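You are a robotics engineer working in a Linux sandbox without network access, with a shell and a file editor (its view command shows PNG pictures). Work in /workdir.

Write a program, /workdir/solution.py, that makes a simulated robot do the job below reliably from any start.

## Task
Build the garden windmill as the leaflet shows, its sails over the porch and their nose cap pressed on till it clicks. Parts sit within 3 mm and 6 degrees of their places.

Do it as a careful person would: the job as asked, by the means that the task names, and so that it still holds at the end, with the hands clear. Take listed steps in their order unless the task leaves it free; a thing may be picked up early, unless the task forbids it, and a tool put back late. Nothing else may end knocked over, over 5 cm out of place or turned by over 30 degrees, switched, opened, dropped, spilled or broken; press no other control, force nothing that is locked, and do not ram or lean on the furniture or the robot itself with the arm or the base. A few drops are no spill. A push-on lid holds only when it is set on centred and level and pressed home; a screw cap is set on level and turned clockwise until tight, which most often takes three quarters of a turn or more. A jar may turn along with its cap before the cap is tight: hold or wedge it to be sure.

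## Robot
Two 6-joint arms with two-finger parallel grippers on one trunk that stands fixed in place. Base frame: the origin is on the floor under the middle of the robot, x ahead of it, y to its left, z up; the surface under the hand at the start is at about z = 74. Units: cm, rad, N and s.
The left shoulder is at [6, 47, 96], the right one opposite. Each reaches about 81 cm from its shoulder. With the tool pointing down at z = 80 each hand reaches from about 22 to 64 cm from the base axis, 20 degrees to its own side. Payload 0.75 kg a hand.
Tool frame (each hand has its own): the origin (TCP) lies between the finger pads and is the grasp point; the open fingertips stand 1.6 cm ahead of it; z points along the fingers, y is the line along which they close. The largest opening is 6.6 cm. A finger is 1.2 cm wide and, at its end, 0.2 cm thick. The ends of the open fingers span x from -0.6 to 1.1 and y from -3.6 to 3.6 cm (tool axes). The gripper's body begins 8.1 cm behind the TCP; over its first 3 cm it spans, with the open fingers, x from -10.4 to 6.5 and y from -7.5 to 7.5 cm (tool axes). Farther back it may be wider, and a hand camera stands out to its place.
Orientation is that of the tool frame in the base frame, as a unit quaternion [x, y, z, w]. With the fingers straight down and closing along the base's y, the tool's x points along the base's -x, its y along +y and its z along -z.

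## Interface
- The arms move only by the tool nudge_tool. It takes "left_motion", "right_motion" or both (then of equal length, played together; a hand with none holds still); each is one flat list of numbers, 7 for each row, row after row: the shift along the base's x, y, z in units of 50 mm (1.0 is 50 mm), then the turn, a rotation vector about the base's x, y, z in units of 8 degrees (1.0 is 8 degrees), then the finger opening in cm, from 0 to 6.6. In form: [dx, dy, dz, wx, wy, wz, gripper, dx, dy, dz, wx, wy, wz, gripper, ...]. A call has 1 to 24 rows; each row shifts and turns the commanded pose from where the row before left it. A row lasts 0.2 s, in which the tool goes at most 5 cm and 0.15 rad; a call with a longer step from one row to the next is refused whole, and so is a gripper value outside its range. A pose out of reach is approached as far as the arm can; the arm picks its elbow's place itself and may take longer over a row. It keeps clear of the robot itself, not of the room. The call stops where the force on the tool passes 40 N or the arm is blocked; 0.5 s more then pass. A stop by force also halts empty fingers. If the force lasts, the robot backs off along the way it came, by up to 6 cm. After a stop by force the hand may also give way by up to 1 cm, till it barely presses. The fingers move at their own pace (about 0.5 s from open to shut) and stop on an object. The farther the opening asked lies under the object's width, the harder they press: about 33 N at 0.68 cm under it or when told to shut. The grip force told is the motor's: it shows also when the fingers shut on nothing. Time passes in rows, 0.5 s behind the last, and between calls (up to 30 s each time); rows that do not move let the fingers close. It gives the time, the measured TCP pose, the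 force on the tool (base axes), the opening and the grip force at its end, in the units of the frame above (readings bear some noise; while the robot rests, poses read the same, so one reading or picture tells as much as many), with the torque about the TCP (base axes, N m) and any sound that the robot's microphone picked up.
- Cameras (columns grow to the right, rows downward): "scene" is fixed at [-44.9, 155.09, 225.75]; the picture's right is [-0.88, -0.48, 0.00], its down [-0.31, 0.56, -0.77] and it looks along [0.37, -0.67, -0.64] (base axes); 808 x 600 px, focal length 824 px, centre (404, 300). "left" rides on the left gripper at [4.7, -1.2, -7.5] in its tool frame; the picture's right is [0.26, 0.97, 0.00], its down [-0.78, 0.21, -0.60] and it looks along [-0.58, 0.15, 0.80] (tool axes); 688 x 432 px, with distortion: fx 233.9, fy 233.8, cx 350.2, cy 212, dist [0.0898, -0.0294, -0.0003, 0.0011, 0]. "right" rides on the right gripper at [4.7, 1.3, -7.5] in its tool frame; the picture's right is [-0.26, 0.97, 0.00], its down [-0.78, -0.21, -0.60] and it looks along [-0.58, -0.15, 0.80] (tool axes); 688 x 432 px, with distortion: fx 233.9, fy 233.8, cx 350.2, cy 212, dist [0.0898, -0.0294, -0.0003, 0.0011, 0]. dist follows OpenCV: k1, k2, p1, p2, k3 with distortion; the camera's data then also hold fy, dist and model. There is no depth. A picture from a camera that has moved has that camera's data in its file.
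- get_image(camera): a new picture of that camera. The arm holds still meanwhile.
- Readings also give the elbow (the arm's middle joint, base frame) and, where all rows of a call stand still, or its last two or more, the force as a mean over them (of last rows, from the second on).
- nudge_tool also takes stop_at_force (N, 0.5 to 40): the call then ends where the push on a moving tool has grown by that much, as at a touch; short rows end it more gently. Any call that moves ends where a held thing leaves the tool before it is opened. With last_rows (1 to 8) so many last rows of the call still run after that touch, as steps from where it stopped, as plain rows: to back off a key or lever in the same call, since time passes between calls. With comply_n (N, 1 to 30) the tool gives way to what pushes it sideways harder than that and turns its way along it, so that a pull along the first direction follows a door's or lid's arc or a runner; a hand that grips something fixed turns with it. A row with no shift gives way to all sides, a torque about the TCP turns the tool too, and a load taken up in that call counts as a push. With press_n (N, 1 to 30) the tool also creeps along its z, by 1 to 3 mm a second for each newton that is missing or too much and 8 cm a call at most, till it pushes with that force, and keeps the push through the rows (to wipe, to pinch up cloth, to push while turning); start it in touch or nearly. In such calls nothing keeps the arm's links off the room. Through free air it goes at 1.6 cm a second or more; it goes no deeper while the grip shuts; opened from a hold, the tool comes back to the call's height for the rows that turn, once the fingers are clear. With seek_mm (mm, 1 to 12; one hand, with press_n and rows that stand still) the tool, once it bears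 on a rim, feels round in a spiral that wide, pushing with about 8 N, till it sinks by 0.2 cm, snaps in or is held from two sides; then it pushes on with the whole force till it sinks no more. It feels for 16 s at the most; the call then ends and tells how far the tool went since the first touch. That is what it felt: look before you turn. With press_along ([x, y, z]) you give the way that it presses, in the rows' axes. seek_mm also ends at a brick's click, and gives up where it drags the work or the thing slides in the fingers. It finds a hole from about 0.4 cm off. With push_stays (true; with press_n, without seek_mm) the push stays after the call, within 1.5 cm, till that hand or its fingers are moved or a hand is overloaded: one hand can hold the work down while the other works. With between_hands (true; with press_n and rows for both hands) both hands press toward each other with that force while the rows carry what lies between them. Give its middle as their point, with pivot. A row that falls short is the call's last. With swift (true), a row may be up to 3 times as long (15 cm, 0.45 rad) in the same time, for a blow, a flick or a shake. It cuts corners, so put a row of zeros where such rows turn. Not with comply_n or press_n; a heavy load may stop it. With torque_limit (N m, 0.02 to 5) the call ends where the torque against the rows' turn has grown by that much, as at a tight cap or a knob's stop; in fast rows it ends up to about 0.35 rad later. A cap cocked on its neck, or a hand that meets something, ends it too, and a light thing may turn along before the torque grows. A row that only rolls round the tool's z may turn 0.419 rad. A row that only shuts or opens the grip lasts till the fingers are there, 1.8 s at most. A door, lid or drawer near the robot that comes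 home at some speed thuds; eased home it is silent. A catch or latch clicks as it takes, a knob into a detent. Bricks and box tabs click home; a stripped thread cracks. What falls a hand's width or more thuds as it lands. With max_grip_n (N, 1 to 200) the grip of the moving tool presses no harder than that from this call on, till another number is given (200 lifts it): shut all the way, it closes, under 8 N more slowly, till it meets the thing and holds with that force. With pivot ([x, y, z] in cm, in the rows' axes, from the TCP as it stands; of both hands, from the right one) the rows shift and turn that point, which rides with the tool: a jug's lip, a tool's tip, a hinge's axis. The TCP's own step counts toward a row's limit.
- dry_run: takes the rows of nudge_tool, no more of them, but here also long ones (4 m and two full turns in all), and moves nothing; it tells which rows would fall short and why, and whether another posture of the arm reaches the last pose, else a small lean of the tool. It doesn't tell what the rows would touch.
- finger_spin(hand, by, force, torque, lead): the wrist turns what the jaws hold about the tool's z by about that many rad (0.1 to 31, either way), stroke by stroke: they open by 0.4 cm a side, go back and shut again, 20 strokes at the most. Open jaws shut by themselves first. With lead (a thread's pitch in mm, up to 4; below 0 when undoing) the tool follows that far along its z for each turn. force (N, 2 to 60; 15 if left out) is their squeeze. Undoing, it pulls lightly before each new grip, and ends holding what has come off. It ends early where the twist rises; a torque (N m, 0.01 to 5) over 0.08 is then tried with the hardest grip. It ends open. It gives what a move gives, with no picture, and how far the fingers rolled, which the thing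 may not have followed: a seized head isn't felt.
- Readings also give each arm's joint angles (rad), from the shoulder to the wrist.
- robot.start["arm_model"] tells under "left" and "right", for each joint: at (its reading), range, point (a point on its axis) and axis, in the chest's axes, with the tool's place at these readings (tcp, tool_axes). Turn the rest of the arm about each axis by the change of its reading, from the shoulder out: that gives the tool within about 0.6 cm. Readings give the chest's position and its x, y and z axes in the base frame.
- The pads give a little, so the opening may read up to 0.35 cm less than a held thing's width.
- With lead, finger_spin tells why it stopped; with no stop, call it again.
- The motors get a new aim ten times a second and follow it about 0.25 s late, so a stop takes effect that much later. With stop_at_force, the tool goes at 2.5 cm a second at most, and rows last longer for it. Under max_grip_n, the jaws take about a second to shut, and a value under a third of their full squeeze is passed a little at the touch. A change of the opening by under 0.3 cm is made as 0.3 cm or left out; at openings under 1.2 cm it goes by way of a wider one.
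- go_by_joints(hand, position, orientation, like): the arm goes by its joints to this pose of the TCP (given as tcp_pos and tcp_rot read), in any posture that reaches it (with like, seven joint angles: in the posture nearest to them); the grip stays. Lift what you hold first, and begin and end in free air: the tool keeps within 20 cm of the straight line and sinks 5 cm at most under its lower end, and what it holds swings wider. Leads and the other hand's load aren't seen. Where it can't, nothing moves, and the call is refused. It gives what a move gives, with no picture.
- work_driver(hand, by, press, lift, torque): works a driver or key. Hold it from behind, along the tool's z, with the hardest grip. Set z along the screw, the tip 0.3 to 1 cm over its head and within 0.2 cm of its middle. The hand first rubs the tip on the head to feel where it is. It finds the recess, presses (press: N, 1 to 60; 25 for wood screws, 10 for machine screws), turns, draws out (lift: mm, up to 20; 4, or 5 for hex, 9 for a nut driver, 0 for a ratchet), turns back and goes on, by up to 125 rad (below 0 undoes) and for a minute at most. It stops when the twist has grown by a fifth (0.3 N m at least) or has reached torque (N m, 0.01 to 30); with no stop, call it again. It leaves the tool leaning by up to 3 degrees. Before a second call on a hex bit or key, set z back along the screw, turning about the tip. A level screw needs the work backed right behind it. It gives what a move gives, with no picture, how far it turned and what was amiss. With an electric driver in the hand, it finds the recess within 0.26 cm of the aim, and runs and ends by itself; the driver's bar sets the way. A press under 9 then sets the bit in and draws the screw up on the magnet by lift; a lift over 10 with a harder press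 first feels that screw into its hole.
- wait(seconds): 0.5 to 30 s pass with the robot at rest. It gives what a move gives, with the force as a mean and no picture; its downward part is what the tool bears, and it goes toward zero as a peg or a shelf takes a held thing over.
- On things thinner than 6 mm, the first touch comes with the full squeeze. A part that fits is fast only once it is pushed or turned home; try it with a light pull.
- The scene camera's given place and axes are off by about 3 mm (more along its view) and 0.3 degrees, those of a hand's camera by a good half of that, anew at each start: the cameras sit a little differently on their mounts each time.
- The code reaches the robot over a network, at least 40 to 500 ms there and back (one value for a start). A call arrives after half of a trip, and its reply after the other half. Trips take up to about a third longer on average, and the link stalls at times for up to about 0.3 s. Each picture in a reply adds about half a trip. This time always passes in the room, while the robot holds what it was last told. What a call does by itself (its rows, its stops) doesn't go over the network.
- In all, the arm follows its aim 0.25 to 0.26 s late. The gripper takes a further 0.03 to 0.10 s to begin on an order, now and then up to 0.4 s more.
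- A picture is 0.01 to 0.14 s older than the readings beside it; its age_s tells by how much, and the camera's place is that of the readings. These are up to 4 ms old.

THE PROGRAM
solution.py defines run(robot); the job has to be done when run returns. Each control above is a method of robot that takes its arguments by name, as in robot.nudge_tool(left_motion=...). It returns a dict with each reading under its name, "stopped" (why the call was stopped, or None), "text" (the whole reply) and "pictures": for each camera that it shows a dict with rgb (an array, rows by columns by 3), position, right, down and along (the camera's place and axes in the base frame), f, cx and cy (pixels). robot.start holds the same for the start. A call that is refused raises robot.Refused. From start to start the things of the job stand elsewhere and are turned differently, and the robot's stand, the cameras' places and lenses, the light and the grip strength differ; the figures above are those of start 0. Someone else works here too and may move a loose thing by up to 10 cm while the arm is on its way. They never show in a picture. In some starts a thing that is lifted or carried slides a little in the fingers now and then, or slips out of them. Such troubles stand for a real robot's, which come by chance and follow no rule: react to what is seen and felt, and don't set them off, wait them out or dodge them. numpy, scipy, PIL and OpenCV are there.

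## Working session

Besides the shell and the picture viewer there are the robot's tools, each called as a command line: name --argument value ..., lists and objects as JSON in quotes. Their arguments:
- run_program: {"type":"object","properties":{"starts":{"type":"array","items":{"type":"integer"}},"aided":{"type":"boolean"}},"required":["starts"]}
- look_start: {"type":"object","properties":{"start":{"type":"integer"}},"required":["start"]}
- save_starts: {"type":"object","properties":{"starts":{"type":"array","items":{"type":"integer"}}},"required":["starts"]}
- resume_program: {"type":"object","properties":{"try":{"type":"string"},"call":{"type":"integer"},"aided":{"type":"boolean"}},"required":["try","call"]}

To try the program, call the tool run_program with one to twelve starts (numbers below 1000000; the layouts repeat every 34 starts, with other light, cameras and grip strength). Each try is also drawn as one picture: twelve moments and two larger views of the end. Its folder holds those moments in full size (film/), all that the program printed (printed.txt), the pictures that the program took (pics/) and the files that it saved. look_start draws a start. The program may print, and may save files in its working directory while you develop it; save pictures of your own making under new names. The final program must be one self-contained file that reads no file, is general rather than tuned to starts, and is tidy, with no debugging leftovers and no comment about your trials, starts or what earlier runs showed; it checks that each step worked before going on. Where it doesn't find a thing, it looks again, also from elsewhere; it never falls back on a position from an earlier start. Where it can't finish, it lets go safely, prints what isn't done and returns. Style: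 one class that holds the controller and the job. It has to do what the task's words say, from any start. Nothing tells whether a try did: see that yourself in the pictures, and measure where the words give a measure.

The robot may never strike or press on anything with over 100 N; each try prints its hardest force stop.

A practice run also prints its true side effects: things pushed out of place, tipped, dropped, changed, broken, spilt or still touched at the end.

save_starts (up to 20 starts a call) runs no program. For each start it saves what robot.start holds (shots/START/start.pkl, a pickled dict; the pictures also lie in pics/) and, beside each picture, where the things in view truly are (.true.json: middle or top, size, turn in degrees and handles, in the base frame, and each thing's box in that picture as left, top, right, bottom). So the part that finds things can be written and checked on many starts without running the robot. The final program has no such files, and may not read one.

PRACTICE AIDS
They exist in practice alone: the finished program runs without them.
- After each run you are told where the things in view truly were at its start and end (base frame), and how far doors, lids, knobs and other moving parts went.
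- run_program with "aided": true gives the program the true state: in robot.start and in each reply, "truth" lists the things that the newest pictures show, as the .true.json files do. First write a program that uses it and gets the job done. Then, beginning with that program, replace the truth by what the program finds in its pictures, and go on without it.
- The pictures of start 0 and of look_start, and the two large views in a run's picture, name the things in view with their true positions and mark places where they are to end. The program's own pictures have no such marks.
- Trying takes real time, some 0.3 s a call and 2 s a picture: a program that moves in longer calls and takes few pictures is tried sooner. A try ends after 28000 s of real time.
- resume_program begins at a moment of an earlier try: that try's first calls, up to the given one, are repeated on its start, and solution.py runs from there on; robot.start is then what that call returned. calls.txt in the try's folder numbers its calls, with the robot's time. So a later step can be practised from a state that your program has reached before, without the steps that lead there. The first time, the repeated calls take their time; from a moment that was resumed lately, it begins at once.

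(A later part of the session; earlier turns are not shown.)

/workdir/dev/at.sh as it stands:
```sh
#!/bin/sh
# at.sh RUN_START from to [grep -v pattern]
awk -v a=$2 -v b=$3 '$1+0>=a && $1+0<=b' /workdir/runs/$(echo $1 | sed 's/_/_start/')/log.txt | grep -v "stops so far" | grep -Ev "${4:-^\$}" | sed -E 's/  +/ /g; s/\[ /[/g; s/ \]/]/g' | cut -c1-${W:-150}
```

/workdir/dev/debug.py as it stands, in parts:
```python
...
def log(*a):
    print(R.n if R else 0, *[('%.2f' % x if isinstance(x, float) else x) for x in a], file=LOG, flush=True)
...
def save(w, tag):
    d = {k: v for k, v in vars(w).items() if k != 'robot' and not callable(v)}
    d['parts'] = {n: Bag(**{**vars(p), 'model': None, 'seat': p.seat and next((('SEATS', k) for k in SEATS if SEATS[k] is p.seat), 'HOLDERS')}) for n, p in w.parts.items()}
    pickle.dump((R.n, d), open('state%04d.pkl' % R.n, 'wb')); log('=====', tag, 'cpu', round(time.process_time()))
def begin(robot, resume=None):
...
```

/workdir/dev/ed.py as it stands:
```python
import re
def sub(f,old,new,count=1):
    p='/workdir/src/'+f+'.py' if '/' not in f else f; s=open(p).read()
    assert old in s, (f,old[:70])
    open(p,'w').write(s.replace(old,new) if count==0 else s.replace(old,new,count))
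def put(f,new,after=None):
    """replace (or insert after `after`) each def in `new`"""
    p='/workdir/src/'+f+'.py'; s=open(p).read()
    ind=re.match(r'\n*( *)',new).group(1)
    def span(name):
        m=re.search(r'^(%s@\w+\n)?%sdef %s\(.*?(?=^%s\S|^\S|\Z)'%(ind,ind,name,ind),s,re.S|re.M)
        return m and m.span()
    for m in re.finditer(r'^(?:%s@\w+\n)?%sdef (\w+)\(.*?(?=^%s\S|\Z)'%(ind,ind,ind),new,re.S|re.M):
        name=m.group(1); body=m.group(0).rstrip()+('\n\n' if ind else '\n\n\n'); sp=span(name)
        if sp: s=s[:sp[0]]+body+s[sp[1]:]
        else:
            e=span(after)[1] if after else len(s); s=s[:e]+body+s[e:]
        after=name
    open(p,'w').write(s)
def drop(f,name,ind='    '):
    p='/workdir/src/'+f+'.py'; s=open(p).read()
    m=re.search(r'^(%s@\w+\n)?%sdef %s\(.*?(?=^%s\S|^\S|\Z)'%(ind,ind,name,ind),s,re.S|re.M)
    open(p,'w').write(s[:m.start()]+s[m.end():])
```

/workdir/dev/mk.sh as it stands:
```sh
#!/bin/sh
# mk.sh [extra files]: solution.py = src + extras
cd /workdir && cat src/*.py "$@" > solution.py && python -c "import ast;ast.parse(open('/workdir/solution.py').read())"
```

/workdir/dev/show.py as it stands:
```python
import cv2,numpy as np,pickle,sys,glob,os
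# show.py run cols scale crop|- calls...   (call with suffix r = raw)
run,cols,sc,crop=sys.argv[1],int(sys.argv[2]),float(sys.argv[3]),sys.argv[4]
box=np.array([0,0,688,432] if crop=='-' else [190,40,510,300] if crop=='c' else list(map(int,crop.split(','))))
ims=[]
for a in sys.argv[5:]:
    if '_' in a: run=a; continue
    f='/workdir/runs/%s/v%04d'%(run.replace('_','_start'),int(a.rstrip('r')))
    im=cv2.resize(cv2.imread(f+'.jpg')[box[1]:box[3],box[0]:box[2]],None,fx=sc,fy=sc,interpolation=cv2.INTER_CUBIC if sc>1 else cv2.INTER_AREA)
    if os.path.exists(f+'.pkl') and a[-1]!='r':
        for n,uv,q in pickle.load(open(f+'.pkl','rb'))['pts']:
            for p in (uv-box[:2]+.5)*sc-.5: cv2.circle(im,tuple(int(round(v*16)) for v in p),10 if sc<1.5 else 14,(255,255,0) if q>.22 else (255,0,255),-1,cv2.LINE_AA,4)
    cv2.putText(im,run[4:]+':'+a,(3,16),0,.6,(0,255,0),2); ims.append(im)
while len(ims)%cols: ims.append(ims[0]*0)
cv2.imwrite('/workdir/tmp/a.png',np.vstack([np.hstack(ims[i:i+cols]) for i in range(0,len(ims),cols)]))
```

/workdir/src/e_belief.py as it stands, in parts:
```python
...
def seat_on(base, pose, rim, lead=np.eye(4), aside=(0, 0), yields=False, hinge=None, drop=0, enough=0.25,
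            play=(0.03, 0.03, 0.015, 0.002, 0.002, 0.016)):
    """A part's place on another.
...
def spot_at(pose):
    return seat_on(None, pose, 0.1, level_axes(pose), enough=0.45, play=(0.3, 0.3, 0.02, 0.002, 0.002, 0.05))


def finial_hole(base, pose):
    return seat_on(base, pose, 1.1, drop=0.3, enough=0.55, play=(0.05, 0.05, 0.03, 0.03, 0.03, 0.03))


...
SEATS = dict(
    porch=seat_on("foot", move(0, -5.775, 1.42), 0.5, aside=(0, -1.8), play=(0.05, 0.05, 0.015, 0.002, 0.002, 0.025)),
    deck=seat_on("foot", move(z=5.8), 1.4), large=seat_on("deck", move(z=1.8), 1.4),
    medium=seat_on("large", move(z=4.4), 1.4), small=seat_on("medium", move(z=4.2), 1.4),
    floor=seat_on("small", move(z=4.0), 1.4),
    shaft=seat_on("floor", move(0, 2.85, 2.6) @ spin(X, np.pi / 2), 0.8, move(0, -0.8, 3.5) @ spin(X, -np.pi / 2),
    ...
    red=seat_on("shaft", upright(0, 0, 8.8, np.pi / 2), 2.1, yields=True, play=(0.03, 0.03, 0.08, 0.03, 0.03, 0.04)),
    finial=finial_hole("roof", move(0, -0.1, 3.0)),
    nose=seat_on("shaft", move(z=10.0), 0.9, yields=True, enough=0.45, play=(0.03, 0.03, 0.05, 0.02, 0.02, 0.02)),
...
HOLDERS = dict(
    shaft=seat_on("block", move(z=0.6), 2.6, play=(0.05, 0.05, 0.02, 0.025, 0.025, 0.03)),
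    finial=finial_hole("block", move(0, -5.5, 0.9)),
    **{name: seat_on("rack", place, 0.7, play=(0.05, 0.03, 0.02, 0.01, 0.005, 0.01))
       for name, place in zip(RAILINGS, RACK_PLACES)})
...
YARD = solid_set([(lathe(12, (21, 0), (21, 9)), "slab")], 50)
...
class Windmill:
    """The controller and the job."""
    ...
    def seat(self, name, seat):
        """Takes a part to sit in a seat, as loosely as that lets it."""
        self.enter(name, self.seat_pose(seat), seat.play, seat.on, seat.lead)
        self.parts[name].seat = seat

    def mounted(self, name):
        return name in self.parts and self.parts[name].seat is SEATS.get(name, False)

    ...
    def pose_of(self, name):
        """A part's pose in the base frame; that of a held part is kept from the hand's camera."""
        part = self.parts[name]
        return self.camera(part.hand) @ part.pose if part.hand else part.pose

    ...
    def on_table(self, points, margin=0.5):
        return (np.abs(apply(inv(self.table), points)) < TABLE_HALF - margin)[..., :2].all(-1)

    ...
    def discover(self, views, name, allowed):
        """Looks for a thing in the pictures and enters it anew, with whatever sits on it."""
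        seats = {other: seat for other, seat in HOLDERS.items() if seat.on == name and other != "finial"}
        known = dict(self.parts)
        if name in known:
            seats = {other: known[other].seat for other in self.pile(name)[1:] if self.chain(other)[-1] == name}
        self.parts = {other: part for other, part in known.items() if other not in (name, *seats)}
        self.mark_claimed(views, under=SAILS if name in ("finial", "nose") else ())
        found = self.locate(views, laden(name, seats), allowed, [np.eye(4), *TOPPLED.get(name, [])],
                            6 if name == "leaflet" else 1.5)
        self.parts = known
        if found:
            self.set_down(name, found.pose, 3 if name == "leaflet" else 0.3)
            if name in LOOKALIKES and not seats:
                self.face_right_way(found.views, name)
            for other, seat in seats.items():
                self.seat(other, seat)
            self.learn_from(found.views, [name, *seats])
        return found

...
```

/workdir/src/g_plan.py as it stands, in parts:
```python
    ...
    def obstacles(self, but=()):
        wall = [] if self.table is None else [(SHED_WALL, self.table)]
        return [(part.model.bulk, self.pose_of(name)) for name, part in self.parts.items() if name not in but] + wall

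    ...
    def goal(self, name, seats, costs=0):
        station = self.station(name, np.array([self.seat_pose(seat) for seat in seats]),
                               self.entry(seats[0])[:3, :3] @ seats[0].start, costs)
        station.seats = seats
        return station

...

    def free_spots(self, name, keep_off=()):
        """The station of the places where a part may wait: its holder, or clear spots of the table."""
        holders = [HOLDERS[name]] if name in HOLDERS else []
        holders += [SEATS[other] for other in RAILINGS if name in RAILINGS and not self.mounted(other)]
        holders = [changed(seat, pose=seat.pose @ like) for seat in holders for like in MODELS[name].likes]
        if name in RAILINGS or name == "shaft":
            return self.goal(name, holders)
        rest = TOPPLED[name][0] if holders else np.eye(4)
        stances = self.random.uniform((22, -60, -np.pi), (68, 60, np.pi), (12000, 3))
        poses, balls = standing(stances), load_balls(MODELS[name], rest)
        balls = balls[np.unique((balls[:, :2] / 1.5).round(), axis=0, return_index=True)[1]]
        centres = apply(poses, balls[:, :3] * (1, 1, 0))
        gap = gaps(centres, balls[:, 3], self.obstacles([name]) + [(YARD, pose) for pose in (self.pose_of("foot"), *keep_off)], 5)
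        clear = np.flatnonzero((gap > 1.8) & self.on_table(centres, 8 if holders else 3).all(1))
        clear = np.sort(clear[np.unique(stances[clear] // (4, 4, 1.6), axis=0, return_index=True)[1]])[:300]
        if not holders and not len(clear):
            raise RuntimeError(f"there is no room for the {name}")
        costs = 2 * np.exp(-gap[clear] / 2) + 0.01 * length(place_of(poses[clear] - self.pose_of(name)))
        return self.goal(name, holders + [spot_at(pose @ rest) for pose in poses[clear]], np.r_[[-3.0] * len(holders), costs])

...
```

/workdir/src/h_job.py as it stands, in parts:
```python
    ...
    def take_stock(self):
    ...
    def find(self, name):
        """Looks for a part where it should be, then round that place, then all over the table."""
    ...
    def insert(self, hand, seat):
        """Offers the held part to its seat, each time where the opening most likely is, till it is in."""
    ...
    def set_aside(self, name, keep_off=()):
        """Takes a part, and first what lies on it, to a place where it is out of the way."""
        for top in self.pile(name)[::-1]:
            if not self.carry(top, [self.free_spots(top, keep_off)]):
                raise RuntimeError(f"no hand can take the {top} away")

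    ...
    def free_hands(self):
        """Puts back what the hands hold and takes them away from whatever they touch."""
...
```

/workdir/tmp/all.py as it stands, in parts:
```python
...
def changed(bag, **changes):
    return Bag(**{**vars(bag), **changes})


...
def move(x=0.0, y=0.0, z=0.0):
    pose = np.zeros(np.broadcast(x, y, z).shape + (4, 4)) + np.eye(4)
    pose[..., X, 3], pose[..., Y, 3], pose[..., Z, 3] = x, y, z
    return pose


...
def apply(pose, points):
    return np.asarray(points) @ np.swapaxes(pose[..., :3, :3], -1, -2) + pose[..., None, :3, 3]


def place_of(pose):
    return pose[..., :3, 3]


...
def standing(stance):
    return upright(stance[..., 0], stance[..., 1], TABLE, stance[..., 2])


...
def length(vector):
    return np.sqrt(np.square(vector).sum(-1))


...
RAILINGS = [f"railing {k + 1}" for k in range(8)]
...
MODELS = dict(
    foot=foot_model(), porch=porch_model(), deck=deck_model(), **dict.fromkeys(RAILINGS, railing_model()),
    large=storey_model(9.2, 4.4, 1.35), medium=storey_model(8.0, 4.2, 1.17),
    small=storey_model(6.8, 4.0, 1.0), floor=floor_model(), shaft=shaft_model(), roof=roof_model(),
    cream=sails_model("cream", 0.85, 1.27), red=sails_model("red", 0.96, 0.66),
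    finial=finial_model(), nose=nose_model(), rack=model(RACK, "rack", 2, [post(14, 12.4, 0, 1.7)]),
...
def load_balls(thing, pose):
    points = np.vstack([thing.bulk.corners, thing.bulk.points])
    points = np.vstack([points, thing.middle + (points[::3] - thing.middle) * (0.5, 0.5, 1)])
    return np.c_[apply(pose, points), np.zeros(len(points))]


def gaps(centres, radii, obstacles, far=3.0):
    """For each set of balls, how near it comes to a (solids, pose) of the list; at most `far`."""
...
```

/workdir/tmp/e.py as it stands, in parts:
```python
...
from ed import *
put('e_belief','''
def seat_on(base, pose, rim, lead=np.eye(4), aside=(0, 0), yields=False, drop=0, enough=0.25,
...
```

```bash
cd /workdir && for f in runs/03[2-9]*/log.txt runs/04[01]*/log.txt; do if grep -qE "plan finial to (block|None)" $f; then echo $f; grep -E "plan finial|left finial|TROUBLE.*finial" $f | cut -c1-110 | head -8; fi; done; grep -h "left finial" runs/03[2-9]*/log.txt runs/04[01]*/log.txt | awk '{print $4}' | sort | uniq -c; cd dev; python show.py 042_86 4 0.55 - 54r 59r 61r 70r 72r 75r
```

```text
runs/036_start44/log.txt
705 plan finial to block skew 0.00 right 0.58 1.40 0.50
737 left finial True [ 0.1  -0.01 -0.04  0.   -0.05  0.  ]
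954 plan finial to roof skew 0.00 right 0.54 1.40 0.50
981 left finial True [ 0.08 -0.01 -0.02  0.01 -0.04 -0.  ]
runs/036_start45/log.txt
713 plan finial to block skew 0.00 right 0.29 1.40 0.34
744 left finial True [-0.05  0.01 -0.05 -0.   -0.02  0.  ]
869 plan finial to roof skew 0.00 right 0.26 1.40 0.34
896 left finial True [ 0.01  0.05 -0.02  0.02 -0.01  0.  ]
runs/036_start46/log.txt
1256 plan finial to block skew 0.00 right 0.09 1.40 0.17
1283 left finial False [-0. -0. -0.  0. -0.  0.]
1287 TROUBLE Trouble with the cream: the finial does not sit right. ['advance', 'set_aside', 'carry', 'deliver
1517 plan finial to roof skew 0.00 right 0.41 1.40 0.50
1545 left finial True [ 0.06  0.07 -0.02  0.01 -0.01 -0.01]
runs/037_start52/log.txt
53 plan finial to block skew 0.00 right -2.92 1.40 -0.00
78 left finial True [ 0.02 -0.05 -0.03 -0.02 -0.01 -0.  ]
1057 plan finial to roof skew 0.00 right 0.16 1.40 -0.17
1091 left finial True [-0.02  0.05 -0.07  0.   -0.02 -0.01]
runs/038_start62/log.txt
689 plan finial to block skew 0.00 right -2.17 1.40 0.77
719 left finial True [ 0.06 -0.17 -0.07  0.03 -0.02  0.  ]
969 plan finial to roof skew 0.00 right 0.22 1.40 0.34
1000 left finial True [-0.01  0.08  0.02  0.03 -0.   -0.  ]
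runs/038_start65/log.txt
903 plan finial to block skew 0.00 right -2.81 1.40 0.17
931 left finial True [ 0.04 -0.01 -0.03  0.02 -0.03 -0.  ]
1119 plan finial to roof skew 0.00 right 0.28 1.40 0.34
1146 left finial True [-0.03 -0.02  0.03  0.01 -0.01 -0.  ]
runs/038_start67/log.txt
26 plan finial to block skew 0.00 right -2.83 1.40 0.17
94 TROUBLE Trouble with the foot: the finial is nowhere to be seen. []
131 TROUBLE Trouble with the foot: the finial is nowhere to be seen. []
167 TROUBLE Trouble with the foot: the finial is nowhere to be seen. []
203 TROUBLE Trouble with the foot: the finial is nowhere to be seen. []
239 TROUBLE Trouble with the foot: the finial is nowhere to be seen. []
275 TROUBLE Trouble with the foot: the finial is nowhere to be seen. []
311 TROUBLE Trouble with the foot: the finial is nowhere to be seen. []
runs/038_start71/log.txt
984 plan finial to block skew 0.00 right -2.80 1.40 0.17
1018 left finial True [ 0.11 -0.01  0.02  0.03  0.02 -0.  ]
1147 plan finial to roof skew 0.00 right 0.22 1.40 0.34
1174 left finial True [-0.03  0.06  0.01  0.03  0.01  0.  ]
runs/040_start101/log.txt
26 plan finial to block skew 0.00 right -2.78 1.40 0.34
56 left finial True [-0.02 -0.02  0.01  0.01 -0.01 -0.  ]
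921 plan finial to roof skew 0.00 right 0.90 1.40 0.64
959 left finial True [ 0.01  0.02 -0.02  0.01 -0.02  0.  ]
runs/040_start74/log.txt
1027 plan finial to block skew 0.00 right -2.65 1.40 0.34
1053 left finial True [-0.03 -0.03 -0.05  0.01 -0.01  0.  ]
1207 plan finial to roof skew 0.00 right 0.34 1.40 0.34
1252 left finial True [ 0.03  0.05  0.01  0.02 -0.01 -0.  ]
runs/040_start78/log.txt
744 plan finial to block skew 0.00 right -2.38 1.40 0.50
769 left finial True [-0.02  0.07 -0.05  0.04  0.06 -0.  ]
1024 plan finial to roof skew 0.00 right 0.55 1.40 0.50
1052 left finial True [-0.04  0.01  0.03 -0.    0.01 -0.  ]
runs/040_start79/log.txt
888 plan finial to block skew 0.00 right -2.70 1.40 0.34
922 left finial True [-0.06  0.19 -0.07 -0.08 -0.02 -0.  ]
1085 plan finial to roof skew 0.00 right 0.31 1.40 0.34
1113 left finial True [ 0.08 -0.03  0.04 -0.02 -0.04 -0.  ]
runs/040_start80/log.txt
802 plan finial to block skew 0.00 right -2.91 1.40 0.17
836 left finial True [ 0.04  0.1  -0.05  0.01  0.03 -0.  ]
1043 plan finial to roof skew 0.00 right 0.37 1.40 0.50
1073 left finial False [ 0.  0.  0. -0.  0.  0.]
1079 TROUBLE Trouble with the finial: the finial does not sit right. ['advance', '<genexpr>', 'carry', 'delive
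1116 TROUBLE Trouble with the finial: no hand can take the finial to its place. ['advance']
1116 TROUBLE Trouble with the finial: no hand can take the finial to its place. ['advance']
1116 TROUBLE Trouble with the finial: no hand can take the finial to its place. ['advance']
runs/041_start82/log.txt
54 plan finial to block skew 0.00 right -2.76 1.40 0.34
79 left finial True [-0.01 -0.01  0.02  0.01 -0.01 -0.01]
runs/041_start86/log.txt
53 plan finial to block skew 0.00 right -2.92 1.40 -0.00
83 left finial False [-0.  0. -0. -0.  0.  0.]
88 TROUBLE Trouble with the foot: the finial does not sit right. ['place_foot', 'set_aside', 'carry', 'deliver
      3 False
     59 True[ WARN:0@0.008] global loadsave.cpp:275 findDecoder imread_('/workdir/runs/042_start86/v0054.jpg'): can't open/read file: check file path/integrity
Traceback (most recent call last):
  File "/workdir/dev/show.py", line 9, in <module>
    im=cv2.resize(cv2.imread(f+'.jpg')[box[1]:box[3],box[0]:box[2]],None,fx=sc,fy=sc,interpolation=cv2.INTER_CUBIC if sc>1 else cv2.INTER_AREA)
                  ~~~~~~~~~~~~~~~~~~~~^^^^^^^^^^^^^^^^^^^^^^^^^^^^^
TypeError: 'NoneType' object is not subscriptable
```

View /workdir/runs/042_start86/film.png

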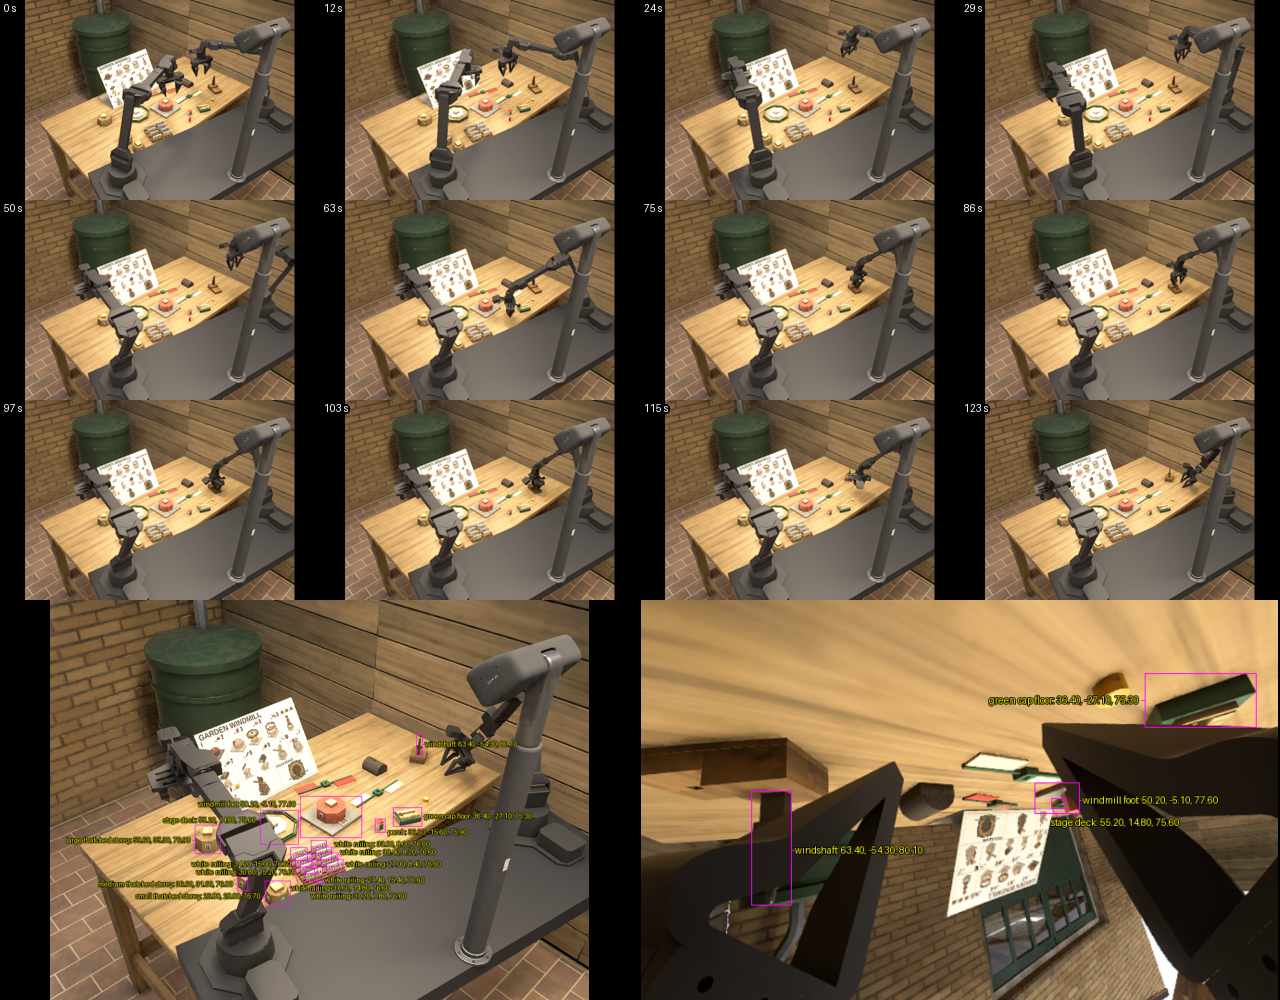

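```bash
cd /workdir/dev && ls ../runs/042_start86/*.jpg ../runs/042_start52/*.jpg ../runs/042_start101/*.jpg | sed 's/.*start//' | tr '\n' ' '; cat zoom.py | head -30; python zoom.py 5 2 70 042_86:finial 52r 59r 70r 72r 75r; cp ../tmp/a.png ../tmp/b.png; W=150 ./at.sh 042_52 84 100; W=150 ./at.sh 042_86 49 75;  W=150 ./at.sh 042_67 289 303
```

```text
101/v0003.jpg 101/v0006.jpg 101/v0008.jpg 101/v0010.jpg 101/v0012.jpg 101/v0014.jpg 101/v0016.jpg 101/v0018.jpg 101/v0020.jpg 101/v0022.jpg 101/v0024.jpg 101/v0026.jpg 101/v0029.jpg 101/v0033.jpg 101/v0036.jpg 101/v0039.jpg 101/v0043.jpg 101/v0046.jpg 101/v0050.jpg 101/v0056.jpg 101/v0058.jpg 101/v0060.jpg 52/v0003.jpg 52/v0006.jpg 52/v0008.jpg 52/v0010.jpg 52/v0012.jpg 52/v0014.jpg 52/v0016.jpg 52/v0018.jpg 52/v0020.jpg 52/v0022.jpg 52/v0024.jpg 52/v0026.jpg 52/v0029.jpg 52/v0033.jpg 52/v0036.jpg 52/v0038.jpg 52/v0042.jpg 52/v0046.jpg 52/v0052.jpg 52/v0054.jpg 52/v0058.jpg 52/v0069.jpg 52/v0072.jpg 52/v0076.jpg 52/v0087.jpg 52/v0090.jpg 52/v0092.jpg 52/v0094.jpg 52/v0098.jpg 52/v0100.jpg 86/v0003.jpg 86/v0006.jpg 86/v0008.jpg 86/v0010.jpg 86/v0012.jpg 86/v0014.jpg 86/v0016.jpg 86/v0018.jpg 86/v0020.jpg 86/v0022.jpg 86/v0024.jpg 86/v0026.jpg 86/v0029.jpg 86/v0033.jpg 86/v0036.jpg 86/v0038.jpg 86/v0042.jpg 86/v0046.jpg 86/v0052.jpg 86/v0055.jpg 86/v0059.jpg 86/v0070.jpg 86/v0073.jpg 86/v0075.jpg import cv2,numpy as np,pickle,sys
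# zoom.py cols scale half RUN_START:name call[r]... : crops round a part
cols,sc,half=int(sys.argv[1]),float(sys.argv[2]),int(sys.argv[3]); ims=[]
for a in sys.argv[4:]:
    if ':' in a: run,name=a.split(':'); name=name.replace('-',' '); continue
    f='/workdir/runs/%s/v%04d'%(run.replace('_','_start'),int(a.rstrip('r'))); d=pickle.load(open(f+'.pkl','rb'))
    uv,q=[(uv,q) for n,uv,q in d['pts'] if n==name][0]; c=((uv.min(0)+uv.max(0))/2).astype(int)-half
    im=cv2.copyMakeBorder(cv2.imread(f+'.jpg'),200,200,200,200,0)[c[1]+200:c[1]+200+2*half,c[0]+200:c[0]+200+2*half]
    im=cv2.resize(im,None,fx=sc,fy=sc,interpolation=cv2.INTER_CUBIC)
    if a[-1]!='r':
        for p in (uv-c+.5)*sc-.5: cv2.circle(im,tuple(int(round(v*16)) for v in p),18,(255,0,255),-1,cv2.LINE_AA,4)
    cv2.putText(im,'%s:%s q%d'%(run[4:],a,100*q),(3,16),0,.6,(0,255,0),2); ims.append(im)
while len(ims)%cols: ims.append(ims[0]*0)
cv2.imwrite('/workdir/tmp/a.png',np.vstack([np.hstack(ims[i:i+cols]) for i in range(0,len(ims),cols)]))
84 grip 200 6.60 0.00 2.76 0.00
87 look right blo:77 sha:50 cre:72 fin:15
87 left finial False [-0. 0. 0. 0. 0. 0.]
90 look right blo:82 cre:75 sha:65 fin:55
92 look right blo:76 sha:60 roo:67 fin:62
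92 review finial 2
92 EXP ok True
94 look right roo:53 cre:69 blo:82 sha:57 fin:43
98 look right blo:68 sha:61 fin:45
98 at grip [0.24 0.09 0.2 -0. 0.02 0.]
100 look right blo:73 sha:63 fin:35
100 at grip [-0.48 -0.1 -0.38 0. -0.01 0.]
100 FAIL the jaws did not get round the finial Traceback (most recent call last):
49 grip 200 6.60 0.10 2.83 0.00
52 look right blo:78 sha:56 roo:50 fin:46
52 left finial True [-0.05 -0.01 -0.05 0.04 0.02 0.]
55 look right cre:65 blo:71 sha:43 fin:34
59 look right blo:68 sha:56 cre:67 fin:40
59 at grip [-0.08 -0.09 -0.02 0.01 0. 0.01]
64 EXP before True [-0.04 -0.1 0.01 0.01 0.01 0.01] [3.1, 0.3, 5.9] 1.24
66 grip 2 6.60 0.20 1.33 4.10
67 grip 200 6.60 0.10 2.83 0.10
70 look right blo:3 sha:0 cre:67 foo:53 fin:1
70 left finial False [0. -0. 0. -0. -0. -0.]
73 look right blo:2 roo:56 flo:57 sha:0 cre:52 red:56 nos:62 fin:0
74 NOTE heard: thud, thud
75 look right blo:1 sha:6 flo:48 cre:54 roo:66 red:23 nos:68 fin:2
75 review finial -2
75 FAIL the finial does not sit right Traceback (most recent call last):
289 EXP before False [-0.07 0.13 0.16 -0. -0. 0.] [1.7, 0.0, 2.9] 1.26
294 look right blo:79 sha:53 cre:17 fin:38
294 left finial True [0.1 -0.12 -0.01 0.05 0.04 0.]
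294 EXP ok False
298 look right blo:79 sha:40 fin:23
302 look right blo:87 sha:44 fin:22
302 at grip [0.04 0.01 0.01 0. -0. -0.]
303 NOTE heard: thud
303 FAIL the jaws missed the finial Traceback (most recent call last):Traceback (most recent call last):
  File "/workdir/dev/zoom.py", line 6, in <module>
    f='/workdir/runs/%s/v%04d'%(run.replace('_','_start'),int(a.rstrip('r'))); d=pickle.load(open(f+'.pkl','rb'))
                                                                                             ~~~~^^^^^^^^^^^^^^^
FileNotFoundError: [Errno 2] No such file or directory: '/workdir/runs/042_start86/v0072.pkl'
```

```bash
cd /workdir/dev && python zoom.py 5 2 65 042_86:finial 52r 55r 59r 70r 042_67:finial 284r 294r 298r 302r 042_52:finial 87r 90r 98r 100r 042_101:finial 46r 50r 56r
```

```text
(no output)
```

View /workdir/tmp/a.png

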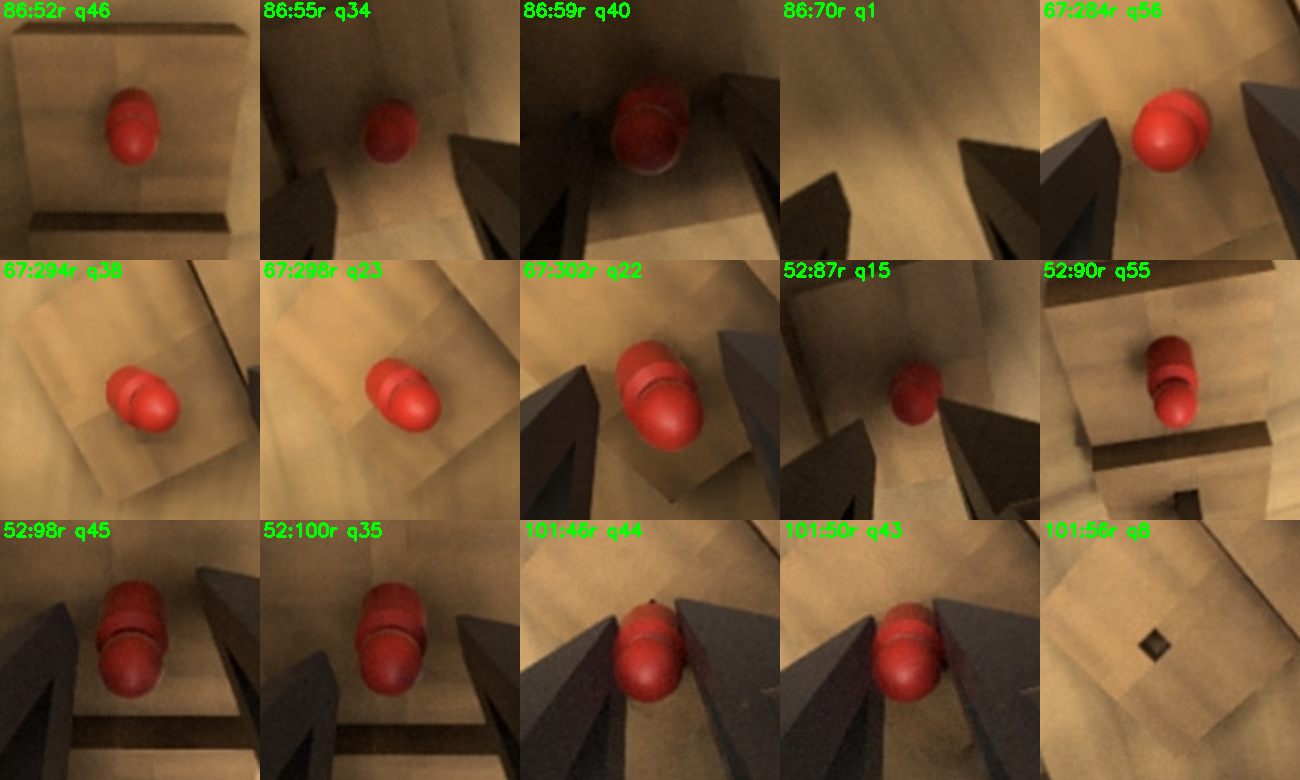

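```bash
cd /workdir && python - <<'E'
import sys; sys.path.insert(0,'dev')
from ed import *
drop('e_belief','finial_hole','')
sub('e_belief','''    finial=finial_hole("roof", move(0, -0.1, 3.0)),''','''    finial=seat_on("roof", move(0, -0.1, 3.0), 1.1, drop=0.3, enough=0.55, play=(0.05, 0.05, 0.03, 0.03, 0.03, 0.03)),''')
sub('e_belief','''    finial=finial_hole("block", move(0, -5.5, 0.9)),
''','')
sub('e_belief',' if seat.on == name and other != "finial"}',' if seat.on == name}')
put('g_plan','''
    def free_spots(self, name, keep_off=()):
        """The station of the places where a part may wait: its holder, or clear spots of the table."""
        if name in HOLDERS:
            holders = [HOLDERS[name]] + [SEATS[other] for other in RAILINGS if name in RAILINGS and not self.mounted(other)]
            return self.goal(name, [changed(seat, pose=seat.pose @ like) for seat in holders for like in MODELS[name].likes])
        stances = self.random.uniform((22, -60, -np.pi), (68, 60, np.pi), (12000, 3))
        poses, balls, topples = standing(stances), load_balls(MODELS[name], np.eye(4)), name == "finial"
        balls = balls[np.unique((balls[:, :2] / 1.5).round(), axis=0, return_index=True)[1]]
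        centres = apply(poses, balls[:, :3] * (1, 1, 0))
        gap = gaps(centres, balls[:, 3], self.obstacles([name]) + [(YARD, pose) for pose in (self.pose_of("foot"), *keep_off)], 8)
        clear = np.flatnonzero((gap > 1.8) & self.on_table(centres, 8 if topples else 3).all(1))
        clear = np.sort(clear[np.unique(stances[clear] // (4, 4, 1.6), axis=0, return_index=True)[1]])[:300]
        if not len(clear):
            raise RuntimeError(f"there is no room for the {name}")
        costs = 2 * np.exp((3 * topples - gap[clear]) / 2) + 0.01 * length(place_of(poses[clear] - self.pose_of(name)))
        return self.goal(name, [spot_at(pose) for pose in poses[clear]], costs)
''')
E
cat > dev/x_release.py <<'E'
def run(robot):
    w = begin(robot); ease = Windmill.ease_open
    try:
        w.take_stock()
        for k in range(12):
            eased = k % 2 == 0
            Windmill.ease_open = ease if eased else (lambda *a: None)
            try:
                w.free_hands()
                while w.unsure: w.find(w.unsure[0]); w.unsure.pop(0)
                log('EXP from', place_of(w.pose_of('finial')), w.pose_of('finial')[Z, Z]); save(w, 'x')
                w.set_aside('finial'); log('EXP ok', eased)
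            except RuntimeError as e: log('EXP trouble', eased, e)
    except Exception as e: log('FAIL', e, traceback.format_exc()[-900:])
E
dev/mk.sh dev/debug.py dev/x_release.py
```

```text
(no output)
```

run_program --starts '[86,79,62,101]'

```text
start 86: the program ran to its end; ended at 423 s after 298 calls; force stops 0; side effects: none; picture: runs/043_start86/film.png
truly, at the start (base frame, cm): windmill foot middle [50.2, -5.1, 77.6], turned -75.0 degrees; porch middle [36.6, -15.6, 75.9], turned -87.0 degrees; stage deck middle [55.2, 14.8, 75.6], turned -80.0 degrees; white railing middle [27.4, 15.4, 76.6], turned -93.0 degrees; white railing middle [27.0, 8.4, 76.6], turned -93.0 degrees; white railing middle [30.8, 15.2, 76.6], turned -93.0 degrees; white railing middle [30.4, 8.2, 76.6], turned -93.0 degrees; white railing middle [34.2, 15.0, 76.6], turned -93.0 degrees; white railing middle [33.8, 8.0, 76.6], turned -93.0 degrees; white railing middle [37.6, 14.8, 76.6], turned -93.0 degrees; white railing middle [37.2, 7.8, 76.6], turned -93.0 degrees; large thatched storey middle [59.6, 35.3, 76.9], turned 153.0 degrees; medium thatched storey middle [36.6, 31.6, 76.8], turned 106.0 degrees; small thatched storey middle [26.8, 28.0, 76.7], turned 95.0 degrees; green cap floor middle [36.4, -27.1, 75.3], turned 167.0 degrees; windshaft middle [52.9, -49.4, 80.0], turned -96.0 degrees
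truly, at the end (base frame, cm): windmill foot middle [50.2, -5.1, 77.6], turned -75.0 degrees; porch middle [36.6, -15.6, 75.9], turned -87.0 degrees; stage deck middle [55.2, 14.8, 75.6], turned -80.0 degrees; white railing middle [27.4, 15.4, 76.6], turned -93.0 degrees; white railing middle [27.0, 8.4, 76.6], turned -93.0 degrees; white railing middle [30.8, 15.2, 76.6], turned -93.0 degrees; white railing middle [30.4, 8.2, 76.6], turned -93.0 degrees; white railing middle [34.2, 15.0, 76.6], turned -93.0 degrees; white railing middle [33.8, 8.0, 76.6], turned -93.0 degrees; white railing middle [37.6, 14.8, 76.6], turned -93.0 degrees; white railing middle [37.2, 7.8, 76.6], turned -93.0 degrees; large thatched storey middle [59.6, 35.3, 76.9], turned 153.0 degrees; medium thatched storey middle [36.6, 31.6, 76.8], turned 106.0 degrees; small thatched storey middle [26.8, 28.0, 76.7], turned 95.0 degrees; green cap floor middle [36.4, -27.1, 75.3], turned 167.0 degrees; windshaft middle [52.9, -49.4, 80.0], turned -96.0 degrees

start 79: the program ran to its end; ended at 295 s after 294 calls; force stops 0; side effects: none; picture: runs/043_start79/film.png
truly, at the start (base frame, cm): windmill foot middle [50.7, -17.3, 77.6], turned -102.0 degrees; porch middle [29.5, -16.1, 75.9], turned 151.0 degrees; stage deck middle [64.1, 12.4, 75.6], turned -97.0 degrees; white railing middle [34.1, 10.1, 76.6], turned -105.0 degrees; white railing middle [32.3, 3.3, 76.6], turned -105.0 degrees; white railing middle [37.3, 9.2, 76.6], turned -105.0 degrees; white railing middle [35.5, 2.4, 76.6], turned -105.0 degrees; white railing middle [40.6, 8.3, 76.6], turned -105.0 degrees; white railing middle [38.8, 1.6, 76.6], turned -105.0 degrees; white railing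 middle [43.9, 7.4, 76.6], turned -105.0 degrees; white railing middle [42.1, 0.7, 76.6], turned -105.0 degrees; large thatched storey middle [63.8, 33.6, 76.9], turned 125.0 degrees; medium thatched storey middle [49.9, 19.6, 76.8], turned -105.0 degrees; small thatched storey middle [46.8, 32.0, 76.7], turned -165.0 degrees; green cap floor middle [28.9, -39.3, 75.3], turned -101.0 degrees; windshaft middle [30.6, -53.5, 80.0], turned -77.0 degrees
truly, at the end (base frame, cm): windmill foot middle [50.7, -17.3, 77.6], turned -102.0 degrees; porch middle [29.5, -16.1, 75.9], turned 151.0 degrees; stage deck middle [64.1, 12.4, 75.6], turned -97.0 degrees; white railing middle [34.1, 10.1, 76.6], turned -105.0 degrees; white railing middle [32.3, 3.3, 76.6], turned -105.0 degrees; white railing middle [37.3, 9.2, 76.6], turned -105.0 degrees; white railing middle [35.5, 2.4, 76.6], turned -105.0 degrees; white railing middle [40.6, 8.3, 76.6], turned -105.0 degrees; white railing middle [38.8, 1.6, 76.6], turned -105.0 degrees; white railing middle [43.9, 7.4, 76.6], turned -105.0 degrees; white railing middle [42.1, 0.7, 76.6], turned -105.0 degrees; large thatched storey middle [63.8, 33.6, 76.9], turned 125.0 degrees; medium thatched storey middle [49.9, 19.6, 76.8], turned -105.0 degrees; small thatched storey middle [46.8, 32.0, 76.7], turned -165.0 degrees; green cap floor middle [28.9, -39.3, 75.3], turned -101.0 degrees; cap roof middle [35.8, -18.9, 76.0], turned 1.0 degrees

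start 62: the program ran to its end; ended at 28 s after 26 calls; force stops 0; side effects: none; picture: runs/043_start62/film.png
truly, at the start (base frame, cm): windmill foot middle [36.1, -10.9, 77.6], turned 1.0 degrees; porch middle [41.2, 0.7, 75.9], turned -57.0 degrees; stage deck middle [52.7, 9.7, 75.6], turned -88.0 degrees; white railing middle [26.5, 17.4, 76.6], turned -88.0 degrees; white railing middle [26.7, 10.4, 76.6], turned -88.0 degrees; white railing middle [29.9, 17.5, 76.6], turned -88.0 degrees; white railing middle [30.1, 10.5, 76.6], turned -88.0 degrees; white railing middle [33.3, 17.6, 76.6], turned -88.0 degrees; white railing middle [33.5, 10.6, 76.6], turned -88.0 degrees; white railing middle [36.7, 17.7, 76.6], turned -88.0 degrees; white railing middle [36.9, 10.7, 76.6], turned -88.0 degrees; large thatched storey middle [58.7, 26.8, 76.9], turned -157.0 degrees; medium thatched storey middle [42.7, 31.0, 76.8], turned -57.0 degrees; small thatched storey middle [29.7, 28.4, 76.7], turned -113.0 degrees; green cap floor middle [33.5, -24.2, 75.3], turned -88.0 degrees; windshaft middle [34.6, -45.7, 80.0], turned -107.0 degrees
truly, at the end (base frame, cm): windmill foot middle [36.1, -10.9, 77.6], turned 1.0 degrees; porch middle [41.2, 0.7, 75.9], turned -57.0 degrees; stage deck middle [52.7, 9.7, 75.6], turned -88.0 degrees; white railing middle [26.5, 17.4, 76.6], turned -88.0 degrees; white railing middle [26.7, 10.4, 76.6], turned -88.0 degrees; white railing middle [29.9, 17.5, 76.6], turned -88.0 degrees; white railing middle [30.1, 10.5, 76.6], turned -88.0 degrees; white railing middle [33.3, 17.6, 76.6], turned -88.0 degrees; white railing middle [33.5, 10.6, 76.6], turned -88.0 degrees; white railing middle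 [36.7, 17.7, 76.6], turned -88.0 degrees; white railing middle [36.9, 10.7, 76.6], turned -88.0 degrees; large thatched storey middle [58.7, 26.8, 76.9], turned -157.0 degrees; medium thatched storey middle [42.7, 31.0, 76.8], turned -57.0 degrees; small thatched storey middle [29.7, 28.4, 76.7], turned -113.0 degrees; green cap floor middle [33.5, -24.2, 75.3], turned -88.0 degrees; windshaft middle [34.6, -45.7, 80.0], turned -107.0 degrees

start 101: the program ran to its end; ended at 515 s after 300 calls; force stops 0; side effects: none; picture: runs/043_start101/film.png
truly, at the start (base frame, cm): windmill foot middle [48.9, -1.4, 77.6], turned -71.0 degrees; porch middle [31.1, -1.9, 75.9], turned 40.0 degrees; stage deck middle [55.5, 20.1, 75.6], turned -171.0 degrees; white railing middle [23.5, 19.0, 76.6], turned -89.0 degrees; white railing middle [23.7, 12.0, 76.6], turned -89.0 degrees; white railing middle [26.9, 19.0, 76.6], turned -89.0 degrees; white railing middle [27.1, 12.0, 76.6], turned -89.0 degrees; white railing middle [30.3, 19.1, 76.6], turned -89.0 degrees; white railing middle [30.5, 12.1, 76.6], turned -89.0 degrees; white railing middle [33.7, 19.2, 76.6], turned -89.0 degrees; white railing middle [33.9, 12.2, 76.6], turned -89.0 degrees; large thatched storey middle [48.4, 40.4, 76.9], turned 39.0 degrees; medium thatched storey middle [36.2, 35.9, 76.8], turned -71.0 degrees; small thatched storey middle [25.0, 38.8, 76.7], turned 95.0 degrees; green cap floor middle [34.9, -20.0, 75.3], turned -169.0 degrees; windshaft middle [42.6, -43.7, 80.0], turned -48.0 degrees
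truly, at the end (base frame, cm): windmill foot middle [48.9, -1.4, 77.6], turned -71.0 degrees; porch middle [31.1, -1.9, 75.9], turned 40.0 degrees; stage deck middle [55.5, 20.1, 75.6], turned -171.0 degrees; white railing middle [23.5, 19.0, 76.6], turned -89.0 degrees; white railing middle [23.7, 12.0, 76.6], turned -89.0 degrees; white railing middle [26.9, 19.0, 76.6], turned -89.0 degrees; white railing middle [27.1, 12.0, 76.6], turned -89.0 degrees; white railing middle [30.3, 19.1, 76.6], turned -89.0 degrees; white railing middle [30.5, 12.1, 76.6], turned -89.0 degrees; white railing middle [33.7, 19.2, 76.6], turned -89.0 degrees; white railing middle [33.9, 12.2, 76.6], turned -89.0 degrees; large thatched storey middle [48.4, 40.4, 76.9], turned 39.0 degrees; medium thatched storey middle [36.2, 35.9, 76.8], turned -71.0 degrees; small thatched storey middle [25.0, 38.8, 76.7], turned 95.0 degrees; green cap floor middle [34.9, -20.0, 75.3], turned -169.0 degrees; windshaft middle [42.6, -43.7, 80.0], turned -48.0 degrees
```

```bash
cd /workdir && for s in 86 79 101; do echo == $s; grep -E "EXP (ok|trouble)|FAIL|NOTE" runs/043_start$s/log.txt | cut -d' ' -f2- | sort | uniq -c; grep "left fin" runs/043_start$s/log.txt | cut -c1-70 | head -12; done; grep -E "EXP" runs/043_start62/log.txt | head -3; grep -E "EXP from|plan" runs/043_start79/log.txt | head -8
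```

```text
== 86
      6 EXP ok False
      6 EXP ok True
50 left finial True [-0.07  0.11 -0.05  0.   -0.01  0.  ]
76 left finial True [ 0.16  0.08 -0.11  0.    0.    0.02]
99 left finial True [-0.04  0.09 -0.06 -0.01  0.    0.  ]
110   look left fin:43
114   look left fin:45
116   look left fin:43
121 left finial True [-0.1  -0.05 -0.1  -0.   -0.02  0.  ]
123   look left fin:51
127   look left fin:41
132   look left fin:42
136   look left fin:40
138   look left fin:40
== 79
      6 EXP ok False
      6 EXP ok True
50 left finial True [ 0.01  0.01 -0.1   0.    0.   -0.  ]
72 left finial True [-0.08 -0.   -0.07 -0.   -0.    0.  ]
95 left finial True [-0.07 -0.01 -0.07 -0.   -0.    0.02]
117 left finial True [-0.04  0.03 -0.06  0.    0.    0.  ]
140 left finial True [-0.1   0.11 -0.09  0.    0.01 -0.01]
162 left finial True [-0.03 -0.03 -0.08  0.    0.01  0.01]
180 left finial True [ 0.05  0.04 -0.08 -0.   -0.    0.01]
202 left finial True [-0.06 -0.05 -0.06  0.    0.   -0.01]
225 left finial True [ 0.    0.11 -0.07 -0.    0.    0.01]
249 left finial True [-0.05 -0.08  0.05  0.   -0.    0.  ]
272 left finial True [ 0.08 -0.07 -0.06  0.    0.    0.01]
294 left finial True [-0.05 -0.06 -0.05 -0.    0.   -0.01]
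== 101
      6 EXP ok False
      6 EXP ok True
50 left finial True [-0.    0.02 -0.04 -0.   -0.   -0.02]
72 left finial True [ 0.   -0.01 -0.06 -0.    0.01 -0.01]
96 left finial True [ 0.18  0.01 -0.07  0.01  0.01  0.01]
119 left finial True [ 0.    0.03 -0.03  0.   -0.01 -0.01]
142 left finial True [ 0.01 -0.03 -0.05  0.01 -0.    0.  ]
165 left finial True [-0.1  -0.02  0.09 -0.03  0.07  0.01]
188 left finial True [ 0.05  0.03 -0.05  0.   -0.   -0.  ]
212 left finial True [ 0.09 -0.01 -0.06  0.01  0.01  0.01]
236 left finial True [-0.03  0.02 -0.03 -0.01  0.01 -0.01]
259 left finial True [ 0.08  0.03 -0.05  0.01  0.   -0.02]
283 left finial True [ 0.11 -0.12 -0.04 -0.    0.01 -0.02]
300 left finial True [ 0.08 -0.04 -0.03 -0.01  0.01 -0.01]
26 EXP from [ 42.72 -37.6   75.07] -0.00
26 EXP trouble True no hand can take the finial away
26 EXP from [ 42.72 -37.6   75.07] -0.00
26 EXP from [ 58.98 -40.44  74.51] 1.00
26 plan finial to None skew 0.00 right 0.67 1.40 -0.34
50 EXP from [ 64.92 -57.71  73.9 ] 1.00
50 plan finial to None skew 0.00 right 0.67 1.40 -0.34
72 EXP from [ 64.33 -57.25  73.93] 1.00
72 plan finial to None skew 0.00 right 0.61 1.40 -0.34
95 EXP from [ 66.08 -56.78  73.93] 1.00
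95 plan finial to None skew 0.00 right 0.65 1.40 -0.34
```

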